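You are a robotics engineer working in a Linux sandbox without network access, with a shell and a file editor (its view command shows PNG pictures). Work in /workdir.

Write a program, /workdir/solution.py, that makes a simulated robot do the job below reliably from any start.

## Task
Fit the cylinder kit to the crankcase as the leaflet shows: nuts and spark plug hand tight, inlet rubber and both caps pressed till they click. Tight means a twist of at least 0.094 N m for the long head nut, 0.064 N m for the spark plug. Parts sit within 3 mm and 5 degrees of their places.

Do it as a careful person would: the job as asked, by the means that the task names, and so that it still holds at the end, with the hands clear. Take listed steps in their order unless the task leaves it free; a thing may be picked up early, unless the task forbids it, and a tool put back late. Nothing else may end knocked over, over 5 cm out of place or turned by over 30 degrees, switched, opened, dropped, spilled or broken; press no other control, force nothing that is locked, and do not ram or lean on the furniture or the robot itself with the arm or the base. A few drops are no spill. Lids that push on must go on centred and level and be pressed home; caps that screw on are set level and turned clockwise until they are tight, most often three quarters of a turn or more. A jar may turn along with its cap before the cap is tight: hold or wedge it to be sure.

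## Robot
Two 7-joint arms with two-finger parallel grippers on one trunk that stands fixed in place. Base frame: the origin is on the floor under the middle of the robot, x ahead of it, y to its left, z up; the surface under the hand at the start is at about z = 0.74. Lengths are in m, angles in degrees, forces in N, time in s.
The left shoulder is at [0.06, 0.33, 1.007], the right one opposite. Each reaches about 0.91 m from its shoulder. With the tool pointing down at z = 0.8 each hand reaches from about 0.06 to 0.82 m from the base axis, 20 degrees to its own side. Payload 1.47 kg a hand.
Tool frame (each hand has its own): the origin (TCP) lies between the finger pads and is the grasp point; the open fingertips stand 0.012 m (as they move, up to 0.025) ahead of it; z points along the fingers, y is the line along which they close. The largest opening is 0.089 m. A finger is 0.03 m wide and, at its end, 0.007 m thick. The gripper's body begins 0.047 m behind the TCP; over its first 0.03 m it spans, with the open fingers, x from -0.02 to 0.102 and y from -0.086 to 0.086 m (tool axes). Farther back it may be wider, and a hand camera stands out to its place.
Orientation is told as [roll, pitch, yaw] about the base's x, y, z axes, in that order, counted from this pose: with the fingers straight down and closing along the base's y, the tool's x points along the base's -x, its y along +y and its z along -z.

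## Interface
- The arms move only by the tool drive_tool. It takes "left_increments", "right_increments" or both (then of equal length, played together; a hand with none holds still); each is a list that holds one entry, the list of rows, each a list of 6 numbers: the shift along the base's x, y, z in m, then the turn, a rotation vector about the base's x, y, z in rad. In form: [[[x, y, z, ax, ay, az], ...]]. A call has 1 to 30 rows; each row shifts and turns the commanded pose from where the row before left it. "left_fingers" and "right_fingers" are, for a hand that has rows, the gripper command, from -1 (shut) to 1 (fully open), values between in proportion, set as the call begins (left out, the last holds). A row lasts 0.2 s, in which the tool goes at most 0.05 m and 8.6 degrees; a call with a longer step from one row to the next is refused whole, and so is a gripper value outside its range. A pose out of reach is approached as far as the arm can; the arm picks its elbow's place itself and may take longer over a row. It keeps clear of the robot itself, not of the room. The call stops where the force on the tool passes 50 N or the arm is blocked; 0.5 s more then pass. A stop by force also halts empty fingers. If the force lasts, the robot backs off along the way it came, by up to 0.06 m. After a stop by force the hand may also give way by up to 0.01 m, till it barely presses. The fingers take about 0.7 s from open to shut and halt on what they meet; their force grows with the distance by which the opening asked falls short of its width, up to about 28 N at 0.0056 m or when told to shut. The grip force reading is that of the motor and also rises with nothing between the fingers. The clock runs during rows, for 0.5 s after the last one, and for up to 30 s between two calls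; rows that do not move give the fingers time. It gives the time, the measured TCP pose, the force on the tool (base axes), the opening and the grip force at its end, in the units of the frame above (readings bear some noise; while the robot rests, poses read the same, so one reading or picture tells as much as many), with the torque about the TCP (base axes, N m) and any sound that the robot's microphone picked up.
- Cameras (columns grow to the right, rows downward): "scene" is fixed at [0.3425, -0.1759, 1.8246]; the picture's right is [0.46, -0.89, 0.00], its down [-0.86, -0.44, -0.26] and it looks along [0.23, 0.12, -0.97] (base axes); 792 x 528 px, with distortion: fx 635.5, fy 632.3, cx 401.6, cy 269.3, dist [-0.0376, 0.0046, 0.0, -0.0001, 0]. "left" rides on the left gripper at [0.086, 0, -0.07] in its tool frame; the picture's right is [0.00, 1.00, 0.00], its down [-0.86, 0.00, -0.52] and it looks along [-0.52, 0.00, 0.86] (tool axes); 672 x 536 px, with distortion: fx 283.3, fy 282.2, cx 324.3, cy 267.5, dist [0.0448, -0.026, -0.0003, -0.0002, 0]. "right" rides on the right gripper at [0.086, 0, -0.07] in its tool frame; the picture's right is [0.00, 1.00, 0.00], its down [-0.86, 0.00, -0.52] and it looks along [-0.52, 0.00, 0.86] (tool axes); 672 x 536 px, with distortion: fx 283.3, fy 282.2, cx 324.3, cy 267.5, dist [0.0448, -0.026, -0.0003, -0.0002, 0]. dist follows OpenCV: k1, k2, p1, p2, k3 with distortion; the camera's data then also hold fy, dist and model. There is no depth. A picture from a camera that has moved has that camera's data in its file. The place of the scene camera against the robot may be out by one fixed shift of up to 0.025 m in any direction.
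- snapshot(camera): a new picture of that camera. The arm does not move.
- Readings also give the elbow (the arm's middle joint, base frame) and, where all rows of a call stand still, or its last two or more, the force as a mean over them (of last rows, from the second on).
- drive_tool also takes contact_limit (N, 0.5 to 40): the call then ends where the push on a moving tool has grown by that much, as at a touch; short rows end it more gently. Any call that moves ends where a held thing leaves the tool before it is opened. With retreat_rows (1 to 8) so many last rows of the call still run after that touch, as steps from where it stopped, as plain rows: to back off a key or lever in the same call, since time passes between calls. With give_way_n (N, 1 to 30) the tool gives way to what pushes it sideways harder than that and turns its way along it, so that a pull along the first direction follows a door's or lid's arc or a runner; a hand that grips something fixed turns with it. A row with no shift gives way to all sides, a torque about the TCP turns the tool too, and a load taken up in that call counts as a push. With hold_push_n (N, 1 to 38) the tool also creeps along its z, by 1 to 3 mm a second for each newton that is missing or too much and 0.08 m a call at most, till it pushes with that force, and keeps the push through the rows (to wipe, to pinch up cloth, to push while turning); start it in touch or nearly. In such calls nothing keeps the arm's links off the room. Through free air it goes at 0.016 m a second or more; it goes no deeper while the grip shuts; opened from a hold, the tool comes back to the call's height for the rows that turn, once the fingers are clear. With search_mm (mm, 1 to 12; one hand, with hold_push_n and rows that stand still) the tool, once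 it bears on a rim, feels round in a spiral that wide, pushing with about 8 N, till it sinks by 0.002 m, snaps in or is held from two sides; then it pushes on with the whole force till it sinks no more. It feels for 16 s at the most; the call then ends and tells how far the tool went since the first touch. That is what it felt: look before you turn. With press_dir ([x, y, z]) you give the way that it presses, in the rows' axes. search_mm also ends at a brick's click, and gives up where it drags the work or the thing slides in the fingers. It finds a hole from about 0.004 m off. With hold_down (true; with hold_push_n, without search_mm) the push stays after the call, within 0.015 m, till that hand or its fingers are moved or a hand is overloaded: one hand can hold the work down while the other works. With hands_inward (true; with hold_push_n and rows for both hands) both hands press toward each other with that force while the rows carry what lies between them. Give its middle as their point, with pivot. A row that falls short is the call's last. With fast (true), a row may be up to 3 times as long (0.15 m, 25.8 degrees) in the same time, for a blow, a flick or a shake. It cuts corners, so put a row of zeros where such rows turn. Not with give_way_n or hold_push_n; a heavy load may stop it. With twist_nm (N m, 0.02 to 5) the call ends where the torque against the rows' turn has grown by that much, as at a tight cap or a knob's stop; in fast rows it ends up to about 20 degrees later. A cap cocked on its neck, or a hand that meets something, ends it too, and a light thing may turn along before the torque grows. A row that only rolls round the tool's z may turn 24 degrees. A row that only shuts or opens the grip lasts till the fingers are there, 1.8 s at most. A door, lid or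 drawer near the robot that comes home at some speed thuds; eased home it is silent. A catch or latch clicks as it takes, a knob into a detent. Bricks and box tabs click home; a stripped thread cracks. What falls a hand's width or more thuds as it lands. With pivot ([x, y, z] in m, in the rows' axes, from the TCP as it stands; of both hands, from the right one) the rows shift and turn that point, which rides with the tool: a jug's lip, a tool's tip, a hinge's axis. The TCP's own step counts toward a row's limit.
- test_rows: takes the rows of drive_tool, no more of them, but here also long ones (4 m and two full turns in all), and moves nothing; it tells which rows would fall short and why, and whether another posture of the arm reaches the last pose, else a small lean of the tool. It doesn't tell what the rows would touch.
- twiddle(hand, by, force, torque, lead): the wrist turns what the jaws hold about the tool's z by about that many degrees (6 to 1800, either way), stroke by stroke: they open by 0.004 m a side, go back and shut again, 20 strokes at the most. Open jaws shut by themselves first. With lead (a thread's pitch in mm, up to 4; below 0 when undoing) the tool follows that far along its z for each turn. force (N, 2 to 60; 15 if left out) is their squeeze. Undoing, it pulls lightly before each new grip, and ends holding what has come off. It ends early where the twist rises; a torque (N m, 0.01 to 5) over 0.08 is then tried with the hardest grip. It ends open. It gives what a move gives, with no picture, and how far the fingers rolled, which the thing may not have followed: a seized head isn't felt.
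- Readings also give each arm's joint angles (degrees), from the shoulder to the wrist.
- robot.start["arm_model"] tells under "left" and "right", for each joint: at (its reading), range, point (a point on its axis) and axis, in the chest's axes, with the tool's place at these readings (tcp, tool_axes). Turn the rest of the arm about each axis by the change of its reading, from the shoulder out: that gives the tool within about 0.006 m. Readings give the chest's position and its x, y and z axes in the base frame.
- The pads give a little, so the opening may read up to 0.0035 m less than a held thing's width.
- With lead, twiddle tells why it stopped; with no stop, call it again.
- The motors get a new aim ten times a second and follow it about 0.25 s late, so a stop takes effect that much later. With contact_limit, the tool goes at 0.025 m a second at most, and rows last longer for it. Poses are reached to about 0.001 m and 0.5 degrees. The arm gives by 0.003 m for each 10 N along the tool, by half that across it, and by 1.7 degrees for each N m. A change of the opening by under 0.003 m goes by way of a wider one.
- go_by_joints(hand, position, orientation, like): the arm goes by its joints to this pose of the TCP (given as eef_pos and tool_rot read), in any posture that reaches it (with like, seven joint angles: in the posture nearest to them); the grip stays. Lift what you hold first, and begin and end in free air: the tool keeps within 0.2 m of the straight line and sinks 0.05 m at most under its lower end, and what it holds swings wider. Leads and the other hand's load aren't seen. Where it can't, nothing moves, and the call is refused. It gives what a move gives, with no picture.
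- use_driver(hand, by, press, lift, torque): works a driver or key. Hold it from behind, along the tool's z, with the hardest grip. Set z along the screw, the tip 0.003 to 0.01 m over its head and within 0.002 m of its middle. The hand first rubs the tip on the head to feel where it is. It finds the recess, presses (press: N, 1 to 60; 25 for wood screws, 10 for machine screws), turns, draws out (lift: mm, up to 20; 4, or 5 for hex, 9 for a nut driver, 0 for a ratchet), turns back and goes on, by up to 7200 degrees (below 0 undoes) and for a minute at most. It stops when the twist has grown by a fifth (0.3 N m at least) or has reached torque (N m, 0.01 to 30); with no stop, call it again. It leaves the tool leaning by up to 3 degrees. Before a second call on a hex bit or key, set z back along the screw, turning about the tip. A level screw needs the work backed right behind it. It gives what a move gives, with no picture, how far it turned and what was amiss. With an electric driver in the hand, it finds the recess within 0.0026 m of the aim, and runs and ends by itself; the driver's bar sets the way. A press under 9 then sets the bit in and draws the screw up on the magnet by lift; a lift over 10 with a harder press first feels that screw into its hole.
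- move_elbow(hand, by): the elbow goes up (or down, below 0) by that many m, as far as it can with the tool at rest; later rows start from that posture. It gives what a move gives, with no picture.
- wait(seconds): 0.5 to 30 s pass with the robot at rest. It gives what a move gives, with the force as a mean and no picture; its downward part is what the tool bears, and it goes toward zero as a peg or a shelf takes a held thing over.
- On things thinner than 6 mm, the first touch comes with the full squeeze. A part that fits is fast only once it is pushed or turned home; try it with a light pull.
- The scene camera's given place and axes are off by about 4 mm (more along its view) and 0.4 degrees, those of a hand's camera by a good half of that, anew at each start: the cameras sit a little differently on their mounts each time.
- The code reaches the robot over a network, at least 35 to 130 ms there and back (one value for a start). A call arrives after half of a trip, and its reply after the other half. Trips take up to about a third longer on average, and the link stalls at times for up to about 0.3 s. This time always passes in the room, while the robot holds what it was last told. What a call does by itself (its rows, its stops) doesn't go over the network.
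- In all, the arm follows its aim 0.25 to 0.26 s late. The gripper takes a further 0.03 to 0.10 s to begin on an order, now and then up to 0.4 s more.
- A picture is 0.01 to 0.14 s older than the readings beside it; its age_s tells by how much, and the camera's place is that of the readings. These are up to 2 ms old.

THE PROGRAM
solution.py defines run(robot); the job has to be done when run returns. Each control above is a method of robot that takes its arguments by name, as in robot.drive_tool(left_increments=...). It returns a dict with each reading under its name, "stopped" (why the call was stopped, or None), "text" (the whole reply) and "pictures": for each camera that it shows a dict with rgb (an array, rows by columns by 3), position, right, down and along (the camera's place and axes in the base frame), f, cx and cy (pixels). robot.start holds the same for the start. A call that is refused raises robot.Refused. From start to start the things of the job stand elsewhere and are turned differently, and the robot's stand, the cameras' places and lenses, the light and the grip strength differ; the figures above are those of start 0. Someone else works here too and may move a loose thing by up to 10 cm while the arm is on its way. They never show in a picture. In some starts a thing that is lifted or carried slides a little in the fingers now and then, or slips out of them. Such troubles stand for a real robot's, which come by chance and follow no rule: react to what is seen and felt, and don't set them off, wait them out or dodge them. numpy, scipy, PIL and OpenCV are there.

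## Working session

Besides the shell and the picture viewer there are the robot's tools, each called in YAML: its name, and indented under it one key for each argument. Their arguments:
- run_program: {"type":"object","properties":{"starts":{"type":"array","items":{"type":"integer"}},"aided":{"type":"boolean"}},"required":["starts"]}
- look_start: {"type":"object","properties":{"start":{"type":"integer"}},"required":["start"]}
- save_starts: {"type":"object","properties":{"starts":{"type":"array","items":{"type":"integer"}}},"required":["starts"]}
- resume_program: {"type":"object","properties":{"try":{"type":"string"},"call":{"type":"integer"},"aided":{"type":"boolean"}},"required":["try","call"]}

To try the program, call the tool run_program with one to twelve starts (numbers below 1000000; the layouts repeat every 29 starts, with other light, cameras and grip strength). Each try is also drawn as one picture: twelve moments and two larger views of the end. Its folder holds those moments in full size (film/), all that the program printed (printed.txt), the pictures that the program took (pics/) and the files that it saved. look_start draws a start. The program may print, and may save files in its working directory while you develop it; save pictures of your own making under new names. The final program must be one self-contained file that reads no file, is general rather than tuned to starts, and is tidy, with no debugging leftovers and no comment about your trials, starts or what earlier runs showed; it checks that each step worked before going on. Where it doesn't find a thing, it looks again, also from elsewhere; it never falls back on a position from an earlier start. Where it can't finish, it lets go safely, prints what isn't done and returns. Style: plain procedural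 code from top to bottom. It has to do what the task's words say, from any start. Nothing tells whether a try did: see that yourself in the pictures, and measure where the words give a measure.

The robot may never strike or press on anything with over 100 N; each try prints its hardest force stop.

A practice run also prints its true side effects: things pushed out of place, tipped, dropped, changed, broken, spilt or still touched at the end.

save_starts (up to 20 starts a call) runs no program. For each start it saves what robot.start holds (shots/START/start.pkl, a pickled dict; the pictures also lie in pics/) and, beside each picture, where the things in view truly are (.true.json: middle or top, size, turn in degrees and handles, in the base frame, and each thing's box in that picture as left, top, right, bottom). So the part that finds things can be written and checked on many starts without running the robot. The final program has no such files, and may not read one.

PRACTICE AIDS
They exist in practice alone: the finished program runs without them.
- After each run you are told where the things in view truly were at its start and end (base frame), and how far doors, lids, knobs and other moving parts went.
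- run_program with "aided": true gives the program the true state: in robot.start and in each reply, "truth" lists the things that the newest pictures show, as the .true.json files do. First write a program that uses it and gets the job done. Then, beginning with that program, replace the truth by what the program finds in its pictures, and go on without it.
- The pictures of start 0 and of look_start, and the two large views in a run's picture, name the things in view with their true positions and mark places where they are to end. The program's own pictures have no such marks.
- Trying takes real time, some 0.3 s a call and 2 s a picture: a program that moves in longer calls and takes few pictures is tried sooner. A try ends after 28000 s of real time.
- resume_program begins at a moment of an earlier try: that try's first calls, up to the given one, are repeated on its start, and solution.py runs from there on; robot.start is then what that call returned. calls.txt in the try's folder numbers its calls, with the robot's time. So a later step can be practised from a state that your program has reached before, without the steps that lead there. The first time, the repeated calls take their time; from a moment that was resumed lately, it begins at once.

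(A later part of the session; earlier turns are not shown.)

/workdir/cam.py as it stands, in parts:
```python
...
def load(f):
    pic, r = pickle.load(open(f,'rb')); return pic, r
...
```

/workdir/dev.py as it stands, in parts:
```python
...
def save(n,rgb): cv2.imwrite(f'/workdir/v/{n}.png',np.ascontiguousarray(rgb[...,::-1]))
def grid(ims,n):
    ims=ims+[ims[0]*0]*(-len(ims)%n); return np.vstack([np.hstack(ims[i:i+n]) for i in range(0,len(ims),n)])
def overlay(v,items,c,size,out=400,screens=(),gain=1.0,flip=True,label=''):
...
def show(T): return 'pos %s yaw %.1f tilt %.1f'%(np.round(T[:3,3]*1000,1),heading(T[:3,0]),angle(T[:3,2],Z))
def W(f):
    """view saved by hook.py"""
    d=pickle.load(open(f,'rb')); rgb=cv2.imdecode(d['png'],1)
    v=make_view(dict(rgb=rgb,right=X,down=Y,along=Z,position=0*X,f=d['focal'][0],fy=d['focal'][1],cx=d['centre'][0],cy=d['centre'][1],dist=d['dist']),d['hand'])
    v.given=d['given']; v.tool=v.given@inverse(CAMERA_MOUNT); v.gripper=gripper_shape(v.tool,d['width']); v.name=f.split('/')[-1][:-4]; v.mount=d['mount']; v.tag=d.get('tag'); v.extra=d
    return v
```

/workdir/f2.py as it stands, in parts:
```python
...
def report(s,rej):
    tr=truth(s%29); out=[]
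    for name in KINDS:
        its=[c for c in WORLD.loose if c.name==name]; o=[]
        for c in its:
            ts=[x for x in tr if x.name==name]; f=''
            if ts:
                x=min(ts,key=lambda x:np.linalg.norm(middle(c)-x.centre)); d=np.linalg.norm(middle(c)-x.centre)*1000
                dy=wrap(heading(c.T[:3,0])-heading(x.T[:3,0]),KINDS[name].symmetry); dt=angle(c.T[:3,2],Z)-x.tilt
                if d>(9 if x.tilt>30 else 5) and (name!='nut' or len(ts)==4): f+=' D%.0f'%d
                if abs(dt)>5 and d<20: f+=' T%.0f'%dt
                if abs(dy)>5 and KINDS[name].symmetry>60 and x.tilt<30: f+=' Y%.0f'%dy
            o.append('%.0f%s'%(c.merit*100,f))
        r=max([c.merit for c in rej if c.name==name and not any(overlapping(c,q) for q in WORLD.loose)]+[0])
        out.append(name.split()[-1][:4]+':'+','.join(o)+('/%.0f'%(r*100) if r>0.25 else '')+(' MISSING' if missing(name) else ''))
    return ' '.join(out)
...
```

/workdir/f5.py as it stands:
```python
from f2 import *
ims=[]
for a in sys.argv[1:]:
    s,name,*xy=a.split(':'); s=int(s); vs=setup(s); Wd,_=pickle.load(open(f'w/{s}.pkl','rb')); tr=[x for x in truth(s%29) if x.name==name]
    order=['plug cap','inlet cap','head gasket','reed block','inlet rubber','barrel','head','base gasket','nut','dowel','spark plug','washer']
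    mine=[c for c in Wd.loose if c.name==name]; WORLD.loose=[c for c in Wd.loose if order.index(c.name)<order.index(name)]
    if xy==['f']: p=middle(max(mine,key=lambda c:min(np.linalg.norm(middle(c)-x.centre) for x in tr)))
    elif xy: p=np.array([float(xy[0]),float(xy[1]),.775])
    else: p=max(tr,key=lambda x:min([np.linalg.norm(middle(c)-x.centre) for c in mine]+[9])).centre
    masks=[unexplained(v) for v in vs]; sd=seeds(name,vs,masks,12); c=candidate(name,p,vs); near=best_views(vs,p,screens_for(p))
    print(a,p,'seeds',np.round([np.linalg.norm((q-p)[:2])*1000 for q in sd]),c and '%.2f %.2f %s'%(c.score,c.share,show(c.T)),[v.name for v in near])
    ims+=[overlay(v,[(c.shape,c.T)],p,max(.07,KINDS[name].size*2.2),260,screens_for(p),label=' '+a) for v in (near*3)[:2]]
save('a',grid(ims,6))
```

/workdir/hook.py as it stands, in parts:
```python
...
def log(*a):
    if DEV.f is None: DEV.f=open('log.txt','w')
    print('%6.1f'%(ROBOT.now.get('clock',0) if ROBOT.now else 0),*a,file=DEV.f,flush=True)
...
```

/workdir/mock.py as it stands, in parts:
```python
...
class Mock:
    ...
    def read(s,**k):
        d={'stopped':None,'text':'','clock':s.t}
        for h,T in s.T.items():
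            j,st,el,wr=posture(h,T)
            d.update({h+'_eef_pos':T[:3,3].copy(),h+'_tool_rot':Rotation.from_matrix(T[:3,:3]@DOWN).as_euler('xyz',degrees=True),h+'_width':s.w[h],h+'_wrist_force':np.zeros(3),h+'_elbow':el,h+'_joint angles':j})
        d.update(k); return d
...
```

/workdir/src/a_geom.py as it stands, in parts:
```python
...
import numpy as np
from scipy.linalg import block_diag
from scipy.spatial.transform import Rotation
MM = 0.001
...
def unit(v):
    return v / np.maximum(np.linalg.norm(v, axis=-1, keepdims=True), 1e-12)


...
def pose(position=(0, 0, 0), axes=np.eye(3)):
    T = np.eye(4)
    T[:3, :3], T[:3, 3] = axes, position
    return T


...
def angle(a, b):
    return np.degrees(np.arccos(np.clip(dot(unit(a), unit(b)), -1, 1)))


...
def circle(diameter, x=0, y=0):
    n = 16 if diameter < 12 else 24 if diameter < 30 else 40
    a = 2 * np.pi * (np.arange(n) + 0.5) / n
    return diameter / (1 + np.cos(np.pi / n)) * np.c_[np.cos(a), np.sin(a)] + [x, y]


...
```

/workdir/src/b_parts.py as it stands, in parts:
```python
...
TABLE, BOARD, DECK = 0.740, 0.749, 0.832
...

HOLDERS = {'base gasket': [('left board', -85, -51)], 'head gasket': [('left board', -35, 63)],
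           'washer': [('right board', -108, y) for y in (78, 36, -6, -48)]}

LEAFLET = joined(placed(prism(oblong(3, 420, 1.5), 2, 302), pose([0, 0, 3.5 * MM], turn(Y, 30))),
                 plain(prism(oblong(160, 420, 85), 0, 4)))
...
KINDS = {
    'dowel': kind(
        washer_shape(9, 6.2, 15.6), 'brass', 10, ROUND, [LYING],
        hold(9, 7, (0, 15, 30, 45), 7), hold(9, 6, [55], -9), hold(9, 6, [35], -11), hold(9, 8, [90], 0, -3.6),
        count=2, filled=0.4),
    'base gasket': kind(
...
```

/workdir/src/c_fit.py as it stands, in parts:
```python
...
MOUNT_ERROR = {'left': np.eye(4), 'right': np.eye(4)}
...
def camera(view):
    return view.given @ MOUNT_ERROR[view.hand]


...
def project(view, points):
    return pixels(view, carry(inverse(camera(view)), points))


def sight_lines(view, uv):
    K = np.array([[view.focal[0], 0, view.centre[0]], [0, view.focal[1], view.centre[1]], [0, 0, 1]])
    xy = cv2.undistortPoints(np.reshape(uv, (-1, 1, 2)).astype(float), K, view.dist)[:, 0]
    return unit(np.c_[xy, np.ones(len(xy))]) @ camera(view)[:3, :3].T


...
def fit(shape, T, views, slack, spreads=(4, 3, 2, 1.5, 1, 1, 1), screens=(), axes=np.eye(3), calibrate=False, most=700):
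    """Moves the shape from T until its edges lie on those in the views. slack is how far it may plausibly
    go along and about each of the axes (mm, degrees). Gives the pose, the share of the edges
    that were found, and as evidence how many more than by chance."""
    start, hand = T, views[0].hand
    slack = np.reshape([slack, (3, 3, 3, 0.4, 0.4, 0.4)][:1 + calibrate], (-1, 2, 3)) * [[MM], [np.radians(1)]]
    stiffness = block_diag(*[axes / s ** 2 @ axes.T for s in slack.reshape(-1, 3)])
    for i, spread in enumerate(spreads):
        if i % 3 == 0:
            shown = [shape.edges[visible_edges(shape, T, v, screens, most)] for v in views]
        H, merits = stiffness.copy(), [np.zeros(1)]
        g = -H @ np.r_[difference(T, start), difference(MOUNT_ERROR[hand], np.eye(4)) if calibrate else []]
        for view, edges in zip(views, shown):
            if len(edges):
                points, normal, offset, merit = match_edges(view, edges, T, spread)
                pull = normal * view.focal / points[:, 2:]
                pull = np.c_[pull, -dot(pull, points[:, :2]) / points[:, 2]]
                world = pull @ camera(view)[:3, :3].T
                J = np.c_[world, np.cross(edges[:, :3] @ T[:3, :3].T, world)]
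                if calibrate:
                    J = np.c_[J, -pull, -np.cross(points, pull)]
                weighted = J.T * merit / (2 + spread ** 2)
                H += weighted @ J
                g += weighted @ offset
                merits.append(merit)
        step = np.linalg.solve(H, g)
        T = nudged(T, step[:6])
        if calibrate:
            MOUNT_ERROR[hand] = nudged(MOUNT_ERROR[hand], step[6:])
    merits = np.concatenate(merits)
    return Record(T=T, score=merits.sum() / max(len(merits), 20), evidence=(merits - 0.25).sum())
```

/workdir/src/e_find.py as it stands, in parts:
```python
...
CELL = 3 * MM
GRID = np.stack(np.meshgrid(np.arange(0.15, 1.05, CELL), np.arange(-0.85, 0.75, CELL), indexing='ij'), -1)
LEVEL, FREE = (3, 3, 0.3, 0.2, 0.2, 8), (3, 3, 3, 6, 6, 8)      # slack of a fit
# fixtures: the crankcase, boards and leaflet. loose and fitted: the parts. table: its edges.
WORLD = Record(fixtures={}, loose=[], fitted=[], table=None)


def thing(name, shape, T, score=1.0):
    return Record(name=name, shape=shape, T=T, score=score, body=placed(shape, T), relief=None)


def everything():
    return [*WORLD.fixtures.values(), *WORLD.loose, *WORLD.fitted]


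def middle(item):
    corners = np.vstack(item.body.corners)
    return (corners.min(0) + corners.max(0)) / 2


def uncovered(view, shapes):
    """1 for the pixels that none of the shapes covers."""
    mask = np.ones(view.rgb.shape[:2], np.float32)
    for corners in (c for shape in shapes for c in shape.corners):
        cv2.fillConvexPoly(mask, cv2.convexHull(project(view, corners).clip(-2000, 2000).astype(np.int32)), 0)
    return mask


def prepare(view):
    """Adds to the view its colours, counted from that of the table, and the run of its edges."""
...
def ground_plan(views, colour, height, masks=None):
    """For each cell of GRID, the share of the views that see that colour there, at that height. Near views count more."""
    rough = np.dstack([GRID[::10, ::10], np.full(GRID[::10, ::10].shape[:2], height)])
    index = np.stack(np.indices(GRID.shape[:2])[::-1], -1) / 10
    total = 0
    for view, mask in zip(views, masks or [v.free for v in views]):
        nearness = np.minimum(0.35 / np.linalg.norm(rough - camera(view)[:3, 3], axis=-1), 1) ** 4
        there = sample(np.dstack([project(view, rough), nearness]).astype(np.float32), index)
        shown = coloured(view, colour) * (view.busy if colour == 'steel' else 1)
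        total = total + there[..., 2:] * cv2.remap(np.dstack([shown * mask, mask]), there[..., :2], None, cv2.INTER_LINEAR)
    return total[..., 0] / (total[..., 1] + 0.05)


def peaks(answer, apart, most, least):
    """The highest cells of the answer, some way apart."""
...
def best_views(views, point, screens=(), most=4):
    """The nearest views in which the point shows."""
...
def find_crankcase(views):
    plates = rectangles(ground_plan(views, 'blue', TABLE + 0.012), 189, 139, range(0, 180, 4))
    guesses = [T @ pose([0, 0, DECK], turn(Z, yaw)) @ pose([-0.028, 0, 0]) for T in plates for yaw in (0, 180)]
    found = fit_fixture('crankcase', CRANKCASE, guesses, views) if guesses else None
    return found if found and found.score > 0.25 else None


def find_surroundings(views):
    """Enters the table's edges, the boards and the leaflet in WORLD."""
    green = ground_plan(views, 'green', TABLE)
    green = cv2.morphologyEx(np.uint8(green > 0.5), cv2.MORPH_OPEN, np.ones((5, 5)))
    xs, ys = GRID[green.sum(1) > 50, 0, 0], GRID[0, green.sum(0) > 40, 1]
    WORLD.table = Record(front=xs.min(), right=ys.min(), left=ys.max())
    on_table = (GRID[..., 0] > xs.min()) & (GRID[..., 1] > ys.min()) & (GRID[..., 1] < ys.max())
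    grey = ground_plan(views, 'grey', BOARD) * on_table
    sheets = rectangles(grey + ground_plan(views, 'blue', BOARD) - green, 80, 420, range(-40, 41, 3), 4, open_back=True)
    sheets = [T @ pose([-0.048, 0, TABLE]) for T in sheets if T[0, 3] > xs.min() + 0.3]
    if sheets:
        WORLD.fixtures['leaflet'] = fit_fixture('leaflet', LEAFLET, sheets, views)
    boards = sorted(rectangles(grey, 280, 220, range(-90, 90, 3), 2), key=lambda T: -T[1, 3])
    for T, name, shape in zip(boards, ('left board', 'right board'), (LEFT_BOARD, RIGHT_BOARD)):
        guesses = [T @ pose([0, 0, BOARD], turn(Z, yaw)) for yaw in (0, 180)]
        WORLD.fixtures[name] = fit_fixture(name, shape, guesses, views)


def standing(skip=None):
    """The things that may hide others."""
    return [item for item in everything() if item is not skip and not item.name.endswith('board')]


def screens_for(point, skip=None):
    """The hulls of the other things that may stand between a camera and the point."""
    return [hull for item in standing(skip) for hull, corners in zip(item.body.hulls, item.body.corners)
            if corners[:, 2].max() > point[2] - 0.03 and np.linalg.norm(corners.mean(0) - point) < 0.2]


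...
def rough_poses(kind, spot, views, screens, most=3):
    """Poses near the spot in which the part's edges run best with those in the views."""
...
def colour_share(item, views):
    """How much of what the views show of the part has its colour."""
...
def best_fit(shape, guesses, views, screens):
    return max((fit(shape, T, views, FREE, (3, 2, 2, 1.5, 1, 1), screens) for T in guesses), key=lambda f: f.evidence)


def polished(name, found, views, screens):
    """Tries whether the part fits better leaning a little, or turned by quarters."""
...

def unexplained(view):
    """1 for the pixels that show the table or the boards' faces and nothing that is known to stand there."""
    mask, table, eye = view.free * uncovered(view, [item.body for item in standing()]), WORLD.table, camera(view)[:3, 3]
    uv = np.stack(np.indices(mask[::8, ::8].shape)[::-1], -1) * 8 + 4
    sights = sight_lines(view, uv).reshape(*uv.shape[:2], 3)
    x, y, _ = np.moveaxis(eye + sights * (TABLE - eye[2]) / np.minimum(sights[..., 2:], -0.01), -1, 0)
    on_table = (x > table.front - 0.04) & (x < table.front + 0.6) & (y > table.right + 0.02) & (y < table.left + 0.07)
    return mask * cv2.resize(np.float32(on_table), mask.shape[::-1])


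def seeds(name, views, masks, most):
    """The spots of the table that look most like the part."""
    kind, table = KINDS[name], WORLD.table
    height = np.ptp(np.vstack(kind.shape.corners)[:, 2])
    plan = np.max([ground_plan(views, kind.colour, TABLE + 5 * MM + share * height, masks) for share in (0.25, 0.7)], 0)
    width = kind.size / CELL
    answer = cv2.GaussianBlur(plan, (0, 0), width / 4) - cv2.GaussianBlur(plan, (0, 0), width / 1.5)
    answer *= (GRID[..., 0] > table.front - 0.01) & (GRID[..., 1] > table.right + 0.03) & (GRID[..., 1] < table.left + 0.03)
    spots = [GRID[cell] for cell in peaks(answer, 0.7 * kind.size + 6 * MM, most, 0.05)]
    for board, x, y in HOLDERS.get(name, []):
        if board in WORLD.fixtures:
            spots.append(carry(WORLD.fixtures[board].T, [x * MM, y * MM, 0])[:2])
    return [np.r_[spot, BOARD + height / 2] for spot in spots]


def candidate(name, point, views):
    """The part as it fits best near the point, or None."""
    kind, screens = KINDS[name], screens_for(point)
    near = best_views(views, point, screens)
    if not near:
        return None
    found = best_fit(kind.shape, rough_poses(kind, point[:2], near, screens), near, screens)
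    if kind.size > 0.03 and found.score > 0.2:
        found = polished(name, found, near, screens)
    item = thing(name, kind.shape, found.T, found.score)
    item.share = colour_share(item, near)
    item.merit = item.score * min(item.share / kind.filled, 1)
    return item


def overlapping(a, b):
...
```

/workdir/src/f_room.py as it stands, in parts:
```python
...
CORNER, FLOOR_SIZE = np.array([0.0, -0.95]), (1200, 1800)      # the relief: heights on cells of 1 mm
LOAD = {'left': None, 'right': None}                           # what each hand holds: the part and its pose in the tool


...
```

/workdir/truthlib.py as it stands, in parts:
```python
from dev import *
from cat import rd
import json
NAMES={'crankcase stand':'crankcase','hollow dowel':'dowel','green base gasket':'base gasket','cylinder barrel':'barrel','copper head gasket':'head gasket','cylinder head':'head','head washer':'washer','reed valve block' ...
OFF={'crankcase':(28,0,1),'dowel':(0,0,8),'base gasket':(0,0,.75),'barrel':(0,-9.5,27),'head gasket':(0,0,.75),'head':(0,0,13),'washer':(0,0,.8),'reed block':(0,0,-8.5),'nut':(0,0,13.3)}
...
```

View /workdir/v/a.png

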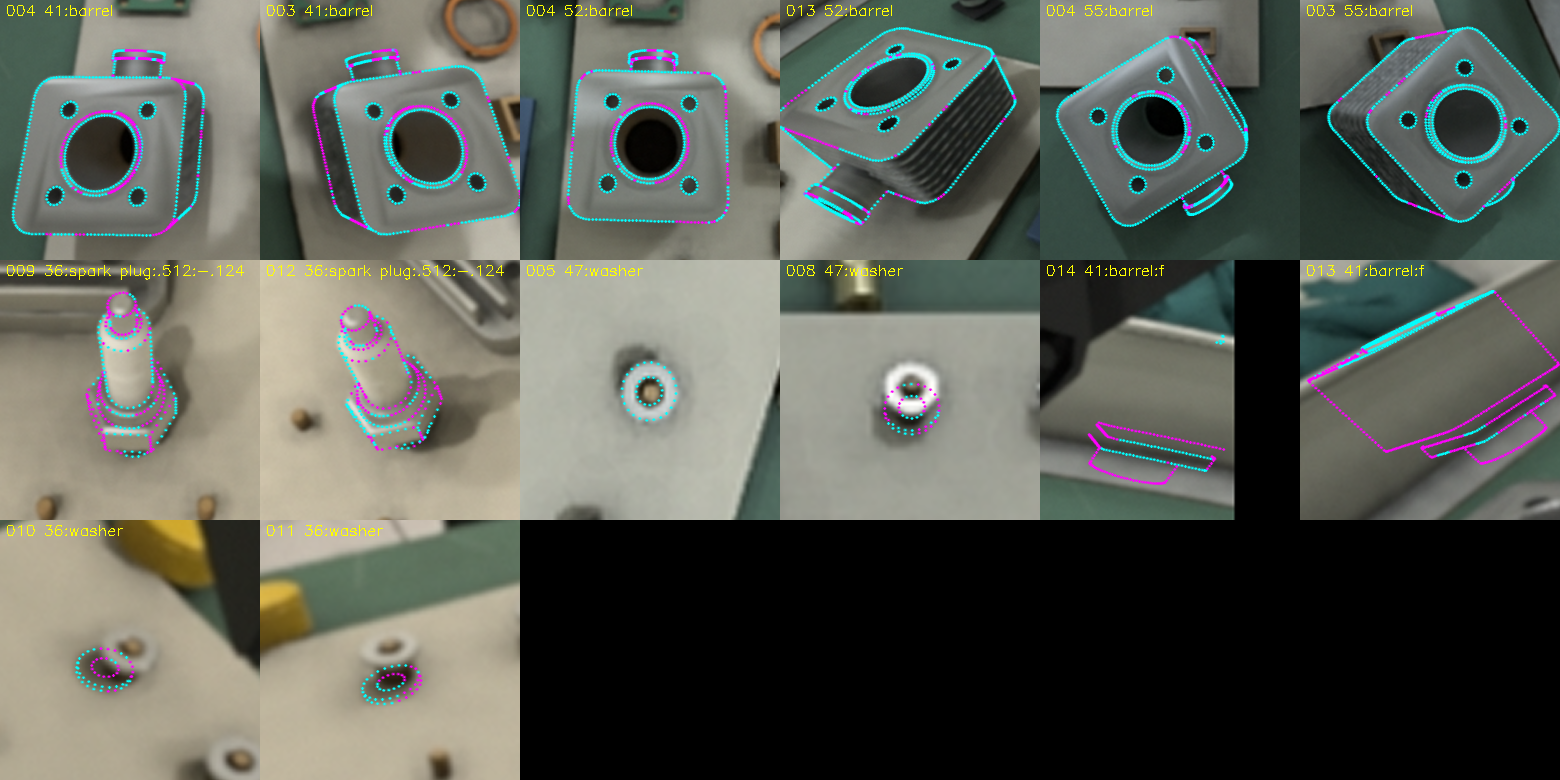

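```bash
cd /workdir; python3 - <<'E'
s=open('src/c_fit.py').read()
s=s.replace("""Gives the pose, the share of the edges
    that were found, and as evidence how many more than by chance.\"\"\"""","""Gives the pose, as score the share of
    the edges found (for the direction in which it is least), and as evidence how many more than by chance.\"\"\"""")
s=s.replace("H, merits = stiffness.copy(), [np.zeros(1)]","H, evidence, found, sought = stiffness.copy(), 0, np.zeros((3, 3)), np.eye(3)")
s=s.replace("                merits.append(merit)\n","""                evidence += (merit - 0.25).sum()
                found += unit(world).T * merit @ unit(world)
                sought += unit(world).T @ unit(world)
""")
a=s.index("    merits = np.concatenate(merits)")
s=s[:a]+"    return Record(T=T, score=eigvalsh(found[:2, :2], sought[:2, :2] + 3 * np.eye(2))[0], evidence=evidence)\n"
s=s.replace("np.zeros((3, 3)), np.eye(3)","np.zeros((2, 2)), 4 * np.eye(2)").replace("""                found += unit(world).T * merit @ unit(world)
                sought += unit(world).T @ unit(world)
""","""                across = unit(world[:, :2])
                found, sought = found + across.T * merit @ across, sought + across.T @ across
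""").replace("eigvalsh(found[:2, :2], sought[:2, :2] + 3 * np.eye(2))[0]","eigvalsh(found, sought)[0]")
open('src/c_fit.py','w').write(s)
s=open('src/a_geom.py').read()
s=s.replace("import block_diag","import block_diag, eigvalsh")
open('src/a_geom.py','w').write(s)
s=open('src/b_parts.py').read()
a=s.index("HOLDERS ="); b=s.index("LEAFLET =")
s=s[:a]+"""HOLDERS = {'base gasket': [('left board', -85, -51)], 'head gasket': [('left board', -35, 63)],
           'washer': [('right board', -108, y) for y in (78, 36, -6, -48)]}      # they lie 8 mm over the board

"""+s[b:]
open('src/b_parts.py','w').write(s)
s=open('src/e_find.py').read()
s=s.replace("(total[..., 1] + 0.05)","(total[..., 1] + 0.15)")
a=s.index("def unexplained"); 
s=s[:a]+'''def unexplained(view):
    """1 for the pixels that show the table or a board's face and nothing that is known to stand there."""
    table, eye = WORLD.table, camera(view)[:3, 3]
    boards = [item.body for item in everything() if item.name.endswith('board')]
    mask = view.free * uncovered(view, [item.body for item in standing()] + [Record(corners=b.corners[1:]) for b in boards])
    for board in boards:
        for a, b in combinations(project(view, board.corners[0]).astype(int), 2) if False else ():
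            pass
        for uv in project(view, board.edges[:, :3]).clip(-50, 2000):
            cv2.circle(mask, (int(uv[0]), int(uv[1])), 3, 0, -1)
    uv = np.stack(np.indices(mask[::8, ::8].shape)[::-1], -1) * 8 + 4
    sights = sight_lines(view, uv).reshape(*uv.shape[:2], 3)
    x, y, _ = np.moveaxis(eye + sights * (TABLE - eye[2]) / np.minimum(sights[..., 2:], -0.01), -1, 0)
    on_table = (x > table.front - 0.04) & (x < table.front + 0.6) & (y > table.right + 0.02) & (y < table.left + 0.05)
    return mask * cv2.resize(np.float32(on_table), mask.shape[::-1])


def on_table(points):
    table, x, y = WORLD.table, points[..., 0], points[..., 1]
    return (x > table.front - 0.01) & (x < table.front + 0.53) & (y > table.right + 0.03) & (y < table.left + 0.02)


def seeds(name, views, masks, most):
    """The spots of the table that look most like the part."""
    kind = KINDS[name]
    height = np.ptp(np.vstack(kind.shape.corners)[:, 2])
    plan = np.max([ground_plan(views, kind.colour, TABLE + 5 * MM + share * height, masks) for share in (0.25, 0.7)], 0)
    width = kind.size / CELL
    answer = (cv2.GaussianBlur(plan, (0, 0), width / 4) - 0.7 * cv2.GaussianBlur(plan, (0, 0), width / 1.5)) * on_table(GRID)
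    return [np.r_[GRID[cell], BOARD + height / 2] for cell in peaks(answer, 0.7 * kind.size + 6 * MM, most, 0.05)]


def rated(name, found, views):
    """The fit as a thing, whose score also tells how well its colour agrees."""
    item = thing(name, KINDS[name].shape, found.T)
    item.score = found.score * min(colour_share(item, views) / KINDS[name].filled, 1) * on_table(middle(item))
    return item


def candidate(name, point, views):
    """The part as it fits best near the point, or None."""
    kind, screens = KINDS[name], screens_for(point)
    near = best_views(views, point, screens)
    if not near:
        return None
    found = best_fit(kind.shape, rough_poses(kind, point[:2], near, screens), near, screens)
    if kind.size > 0.03 and found.score > 0.12:
        found = polished(name, found, near, screens)
    return rated(name, found, near)


def on_holders(name, views):
    """The part as it fits on each of the holders that the boards have for it."""
    for board, x, y in HOLDERS.get(name, []):
        if board in WORLD.fixtures:
            T = WORLD.fixtures[board].T @ pose([x * MM, y * MM, 8 * MM])
            screens = screens_for(T[:3, 3])
            near = best_views(views, T[:3, 3], screens)
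            if near:
                yield rated(name, fit(KINDS[name].shape, T, near, LEVEL, (2, 2, 1.5, 1, 1), screens), near)


def overlapping(a, b):
    return np.linalg.norm((middle(a) - middle(b))[:2]) < 0.3 * (KINDS[a.name].size + KINDS[b.name].size) + 3 * MM


def missing(name):
    held = [load.item for load in LOAD.values() if load]
    return KINDS[name].count - sum(item.name == name for item in WORLD.loose + WORLD.fitted + held)


def accept(found, log=None):
    """Enters the best of the parts found in WORLD, as far as they are missing."""
    for item in sorted(filter(None, found), key=lambda item: -item.score):
        clash = any(overlapping(item, other) for other in WORLD.loose)
        if item.score > 0.22 and missing(item.name) and not clash:
            WORLD.loose.append(item)
        elif log is not None and not clash:
            log.append(item)


def find_parts(views, log=None):
    """Searches the views for the parts that are missing, the most telling ones first."""
    for group in (('plug cap', 'inlet cap'), ('reed block', 'inlet rubber'), ('barrel', 'head'),
                  ('head gasket', 'base gasket', 'washer'), ('nut', 'dowel'), ('spark plug',)):
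        accept([item for name in group if missing(name) for item in on_holders(name, views)], log)
        names = [name for name in group if missing(name)]
        masks = [unexplained(view) for view in views if names]
        accept([candidate(name, point, views) for name in names
                for point in seeds(name, views, masks, missing(name) + (7 if KINDS[name].size < 0.03 else 3))], log)
'''
s=s.replace("""        for a, b in combinations(project(view, board.corners[0]).astype(int), 2) if False else ():
            pass
""","")
s=s.replace("    on_table = (x > table.front - 0.04)","    inside = (x > table.front - 0.04)").replace("np.float32(on_table), mask","np.float32(inside), mask")
s=s.replace("    on_table = (GRID[..., 0] > xs.min()) & (GRID[..., 1] > ys.min()) & (GRID[..., 1] < ys.max())\n    grey = ground_plan(views, 'grey', BOARD) * on_table","    inside = (GRID[..., 0] > xs.min()) & (GRID[..., 1] > ys.min()) & (GRID[..., 1] < ys.max())\n    grey = ground_plan(views, 'grey', BOARD) * inside")
s=s.replace("WORLD = Record(fixtures={}, loose=[], fitted=[], table=None)","WORLD = Record(fixtures={}, loose=[], fitted=[], table=None)\nLOAD = {'left': None, 'right': None}                            # what each hand holds: the part and its pose in the tool")
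s=s.replace("found.score > 0.25 else None","found.score > 0.18 else None")
open('src/e_find.py','w').write(s)
s=open('src/f_room.py').read()
s=s.replace("LOAD = {'left': None, 'right': None}                           # what each hand holds: the part and its pose in the tool\n","")
open('src/f_room.py','w').write(s)
s=open('f2.py').read()
s=s.replace(".merit",".score").replace("if r>0.25","if r>0.17").replace("d>(9 if x.tilt>30 else 5)","d>(13 if x.tilt>30 or name=='barrel' else 5)")
open('f2.py','w').write(s)
E
export OMP_NUM_THREADS=1 OPENBLAS_NUM_THREADS=1; python3 f2.py 29 31 34 35 36 38 39 > o1.txt & python3 f2.py 40 41 45 47 50 52 55 > o2.txt; wait; cat o1.txt o2.txt
```

```text
29 26s leaf 0.87 dowe:67,67/30 gask:67 barr:63 gask:78 head:45 wash:80,79,64,63 nut:48,43,40,35 plug:50 cap:78 bloc:59 rubb:58 cap:79
31 27s leaf 0.85 dowe:47 T5,45 gask:62 barr:55 gask:59 head:50 wash:63,60,55,42 nut:55,51,50,40 plug:53/17 cap:64 bloc:29 rubb:52 cap:80
34 31s leaf 0.88 dowe:65,61 gask:71 barr:69 gask:67 head:45 wash:73,62,61,55 nut:61,48,48,41 plug:47/19 cap:68 bloc:51 rubb:59 cap:47
35 23s leaf 0.83 dowe:61,53 gask:64 barr:50 gask:66 head:47 wash:86,85,76,71 nut:54,40,39,37 plug:49 cap:65 bloc:62 rubb:47/22 cap:83
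36 24s leaf 0.82 dowe:56 T5,52 gask:65 barr:65 gask:65 head:44 wash:51,48,47,42 nut:49,46,42,38 plug:/22 MISSING cap:73 bloc:64 rubb:58 cap:41
38 30s leaf 0.80 dowe:60,49 gask:62 barr:62 gask:60 head:52 wash:80,76,70,66 nut:48,47,41,28 plug:46 cap:76/28 bloc:60/20 rubb:52 cap:59
39 40s leaf 0.63 dowe:60,51 gask:71 barr:70 gask:67 head:55 wash:61,54,53,52 nut:47,44,41,39 plug:40 cap:73 bloc:45 rubb:64 cap:64
40 24s leaf 0.78 dowe:55,54 T6 gask:67 barr:67 gask:73 head:56 wash:74,71,57,53 nut:52,43,39,35 plug:44/27 cap:55 bloc:70 rubb:54 cap:37
41 25s leaf 0.88 dowe:64,42 gask:51 barr:53 gask:57 head:49 wash:70,60,58,58 nut:51,48,30,27 T-11 plug:53/19 cap:71 bloc:53 rubb:61 cap:74
45 29s leaf 0.81 dowe:53,35 gask:73 barr:69 gask:70 head:49 wash:78,54,50,48 nut:49,44,44,37 plug:50 cap:77 bloc:67 rubb:57 cap:82
47 25s leaf 0.81 dowe:63,56 gask:71 barr:75 gask:79 head:52 wash:68,67,62,60 nut:49,44,40,34 plug:44/27 cap:74 bloc:71 rubb:62 cap:68
50 26s leaf 0.27 dowe:58,56/26 gask:69 barr:73 gask:70 head:49 wash:63,59,57,54 nut:47,47,45,42 plug:34/34 cap:72 bloc:65 rubb:62 cap:67
52 29s leaf 0.83 dowe:52,46/30 gask:53 barr:55 gask:60 head:60 wash:65,64,62,62 nut:56,49,46,41 plug:55/20 cap:83 bloc:58 rubb:59 cap:72
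55 35s leaf 0.82 dowe:63,52 gask:68 barr:72 gask:64 head:57 wash:89,86,79,60 nut:52,51,47,45 plug:43/23 cap:73 bloc:52 rubb:55 cap:61
```

```bash
cd /workdir
cat > f6.py <<'E'
from dev import *
rows=[]
for s in (29,31,34,35,36,38,39,40,41,45,47,50,52,55):
    Wd,M=pickle.load(open(f'w/{s}.pkl','rb')); MOUNT_ERROR.update(M); WORLD.fixtures,WORLD.loose,WORLD.table=Wd.fixtures,Wd.loose,Wd.table
    d=sorted(glob.glob(f'runs/02[0-9]_start{s}'))[-1]; vs=[prepare(W(f)) for f in sorted(glob.glob(d+'/0*.pkl'))[:16]]
    for n in ('spark plug','plug cap','inlet rubber','inlet cap','reed block'):
        c=[c for c in Wd.loose if c.name==n]
        if not c: rows.append(np.zeros((130,130,3),np.uint8)); continue
        c=c[0]; p=middle(c); v=best_views(vs,p,screens_for(p,c))[0]; v.name=''
        rows.append(overlay(v,[(c.shape,c.T)],p,.085,130,gain=1.3,label='%d t%.0f'%(s,angle(c.T[:3,2],Z))))
    if s==50: print(show(Wd.fixtures['leaflet'].T))
save('a',grid(rows,10))
E
python3 f6.py
```

```text
Traceback (most recent call last):
  File "/workdir/f6.py", line 9, in <module>
    c=c[0]; p=middle(c); v=best_views(vs,p,screens_for(p,c))[0]; v.name=''
                           ~~~~~~~~~~~~~~~~~~~~~~~~~~~~~~~~~^^^
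IndexError: list index out of range
```

View /workdir/v/a.png

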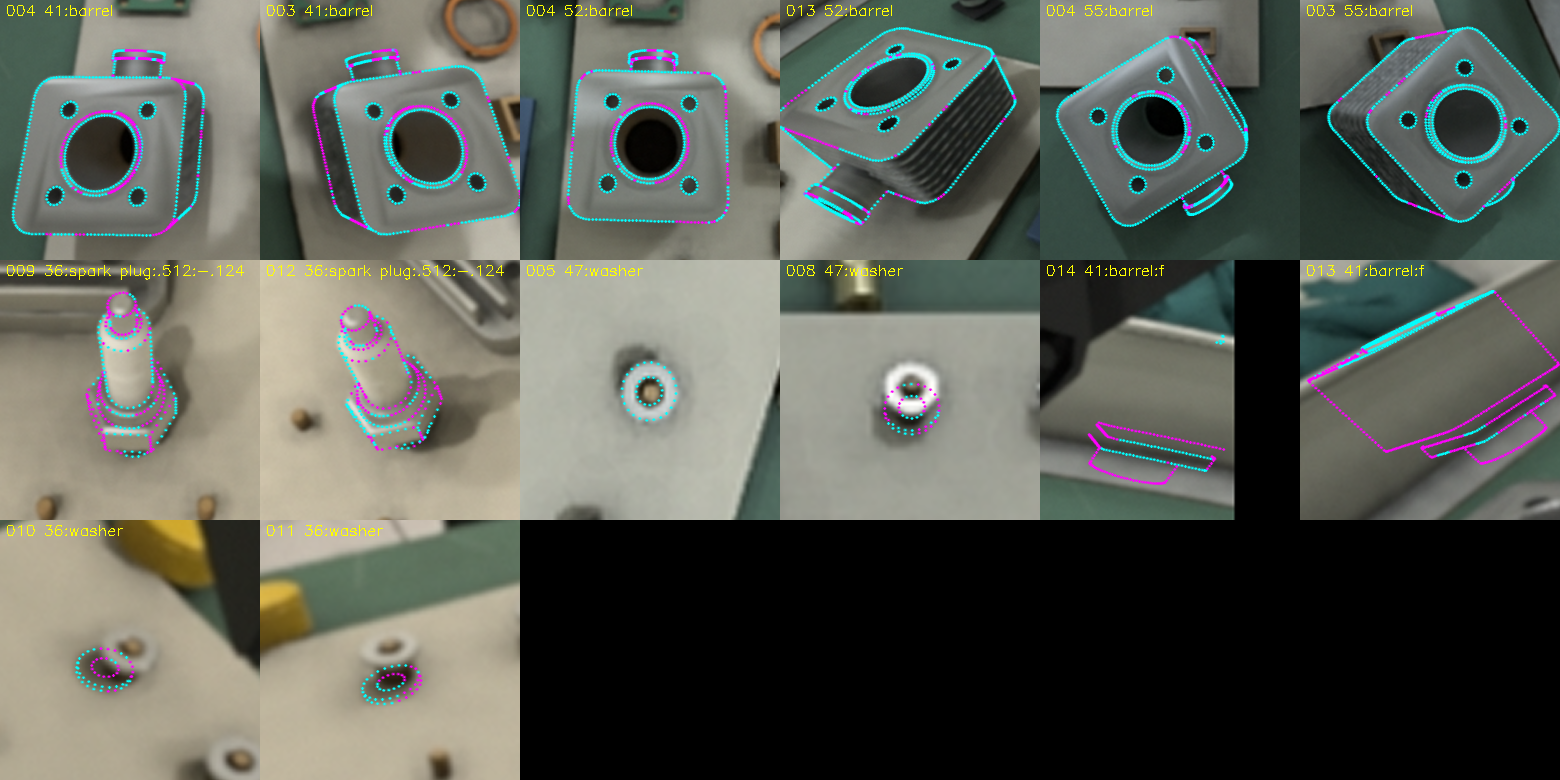

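```bash
cd /workdir; sed -i 's/v=best_views(vs,p,screens_for(p,c))\[0\]/v=(best_views(vs,p,screens_for(p,c)) or print(s,n,show(c.T)) or best_views(vs,p))[0]/' f6.py; python3 f6.py
```

```text
50 spark plug pos [ 713.6 -117.5  765.7] yaw 176.4 tilt 88.3
pos [835.6  52.4 739.7] yaw -6.0 tilt 0.1
```

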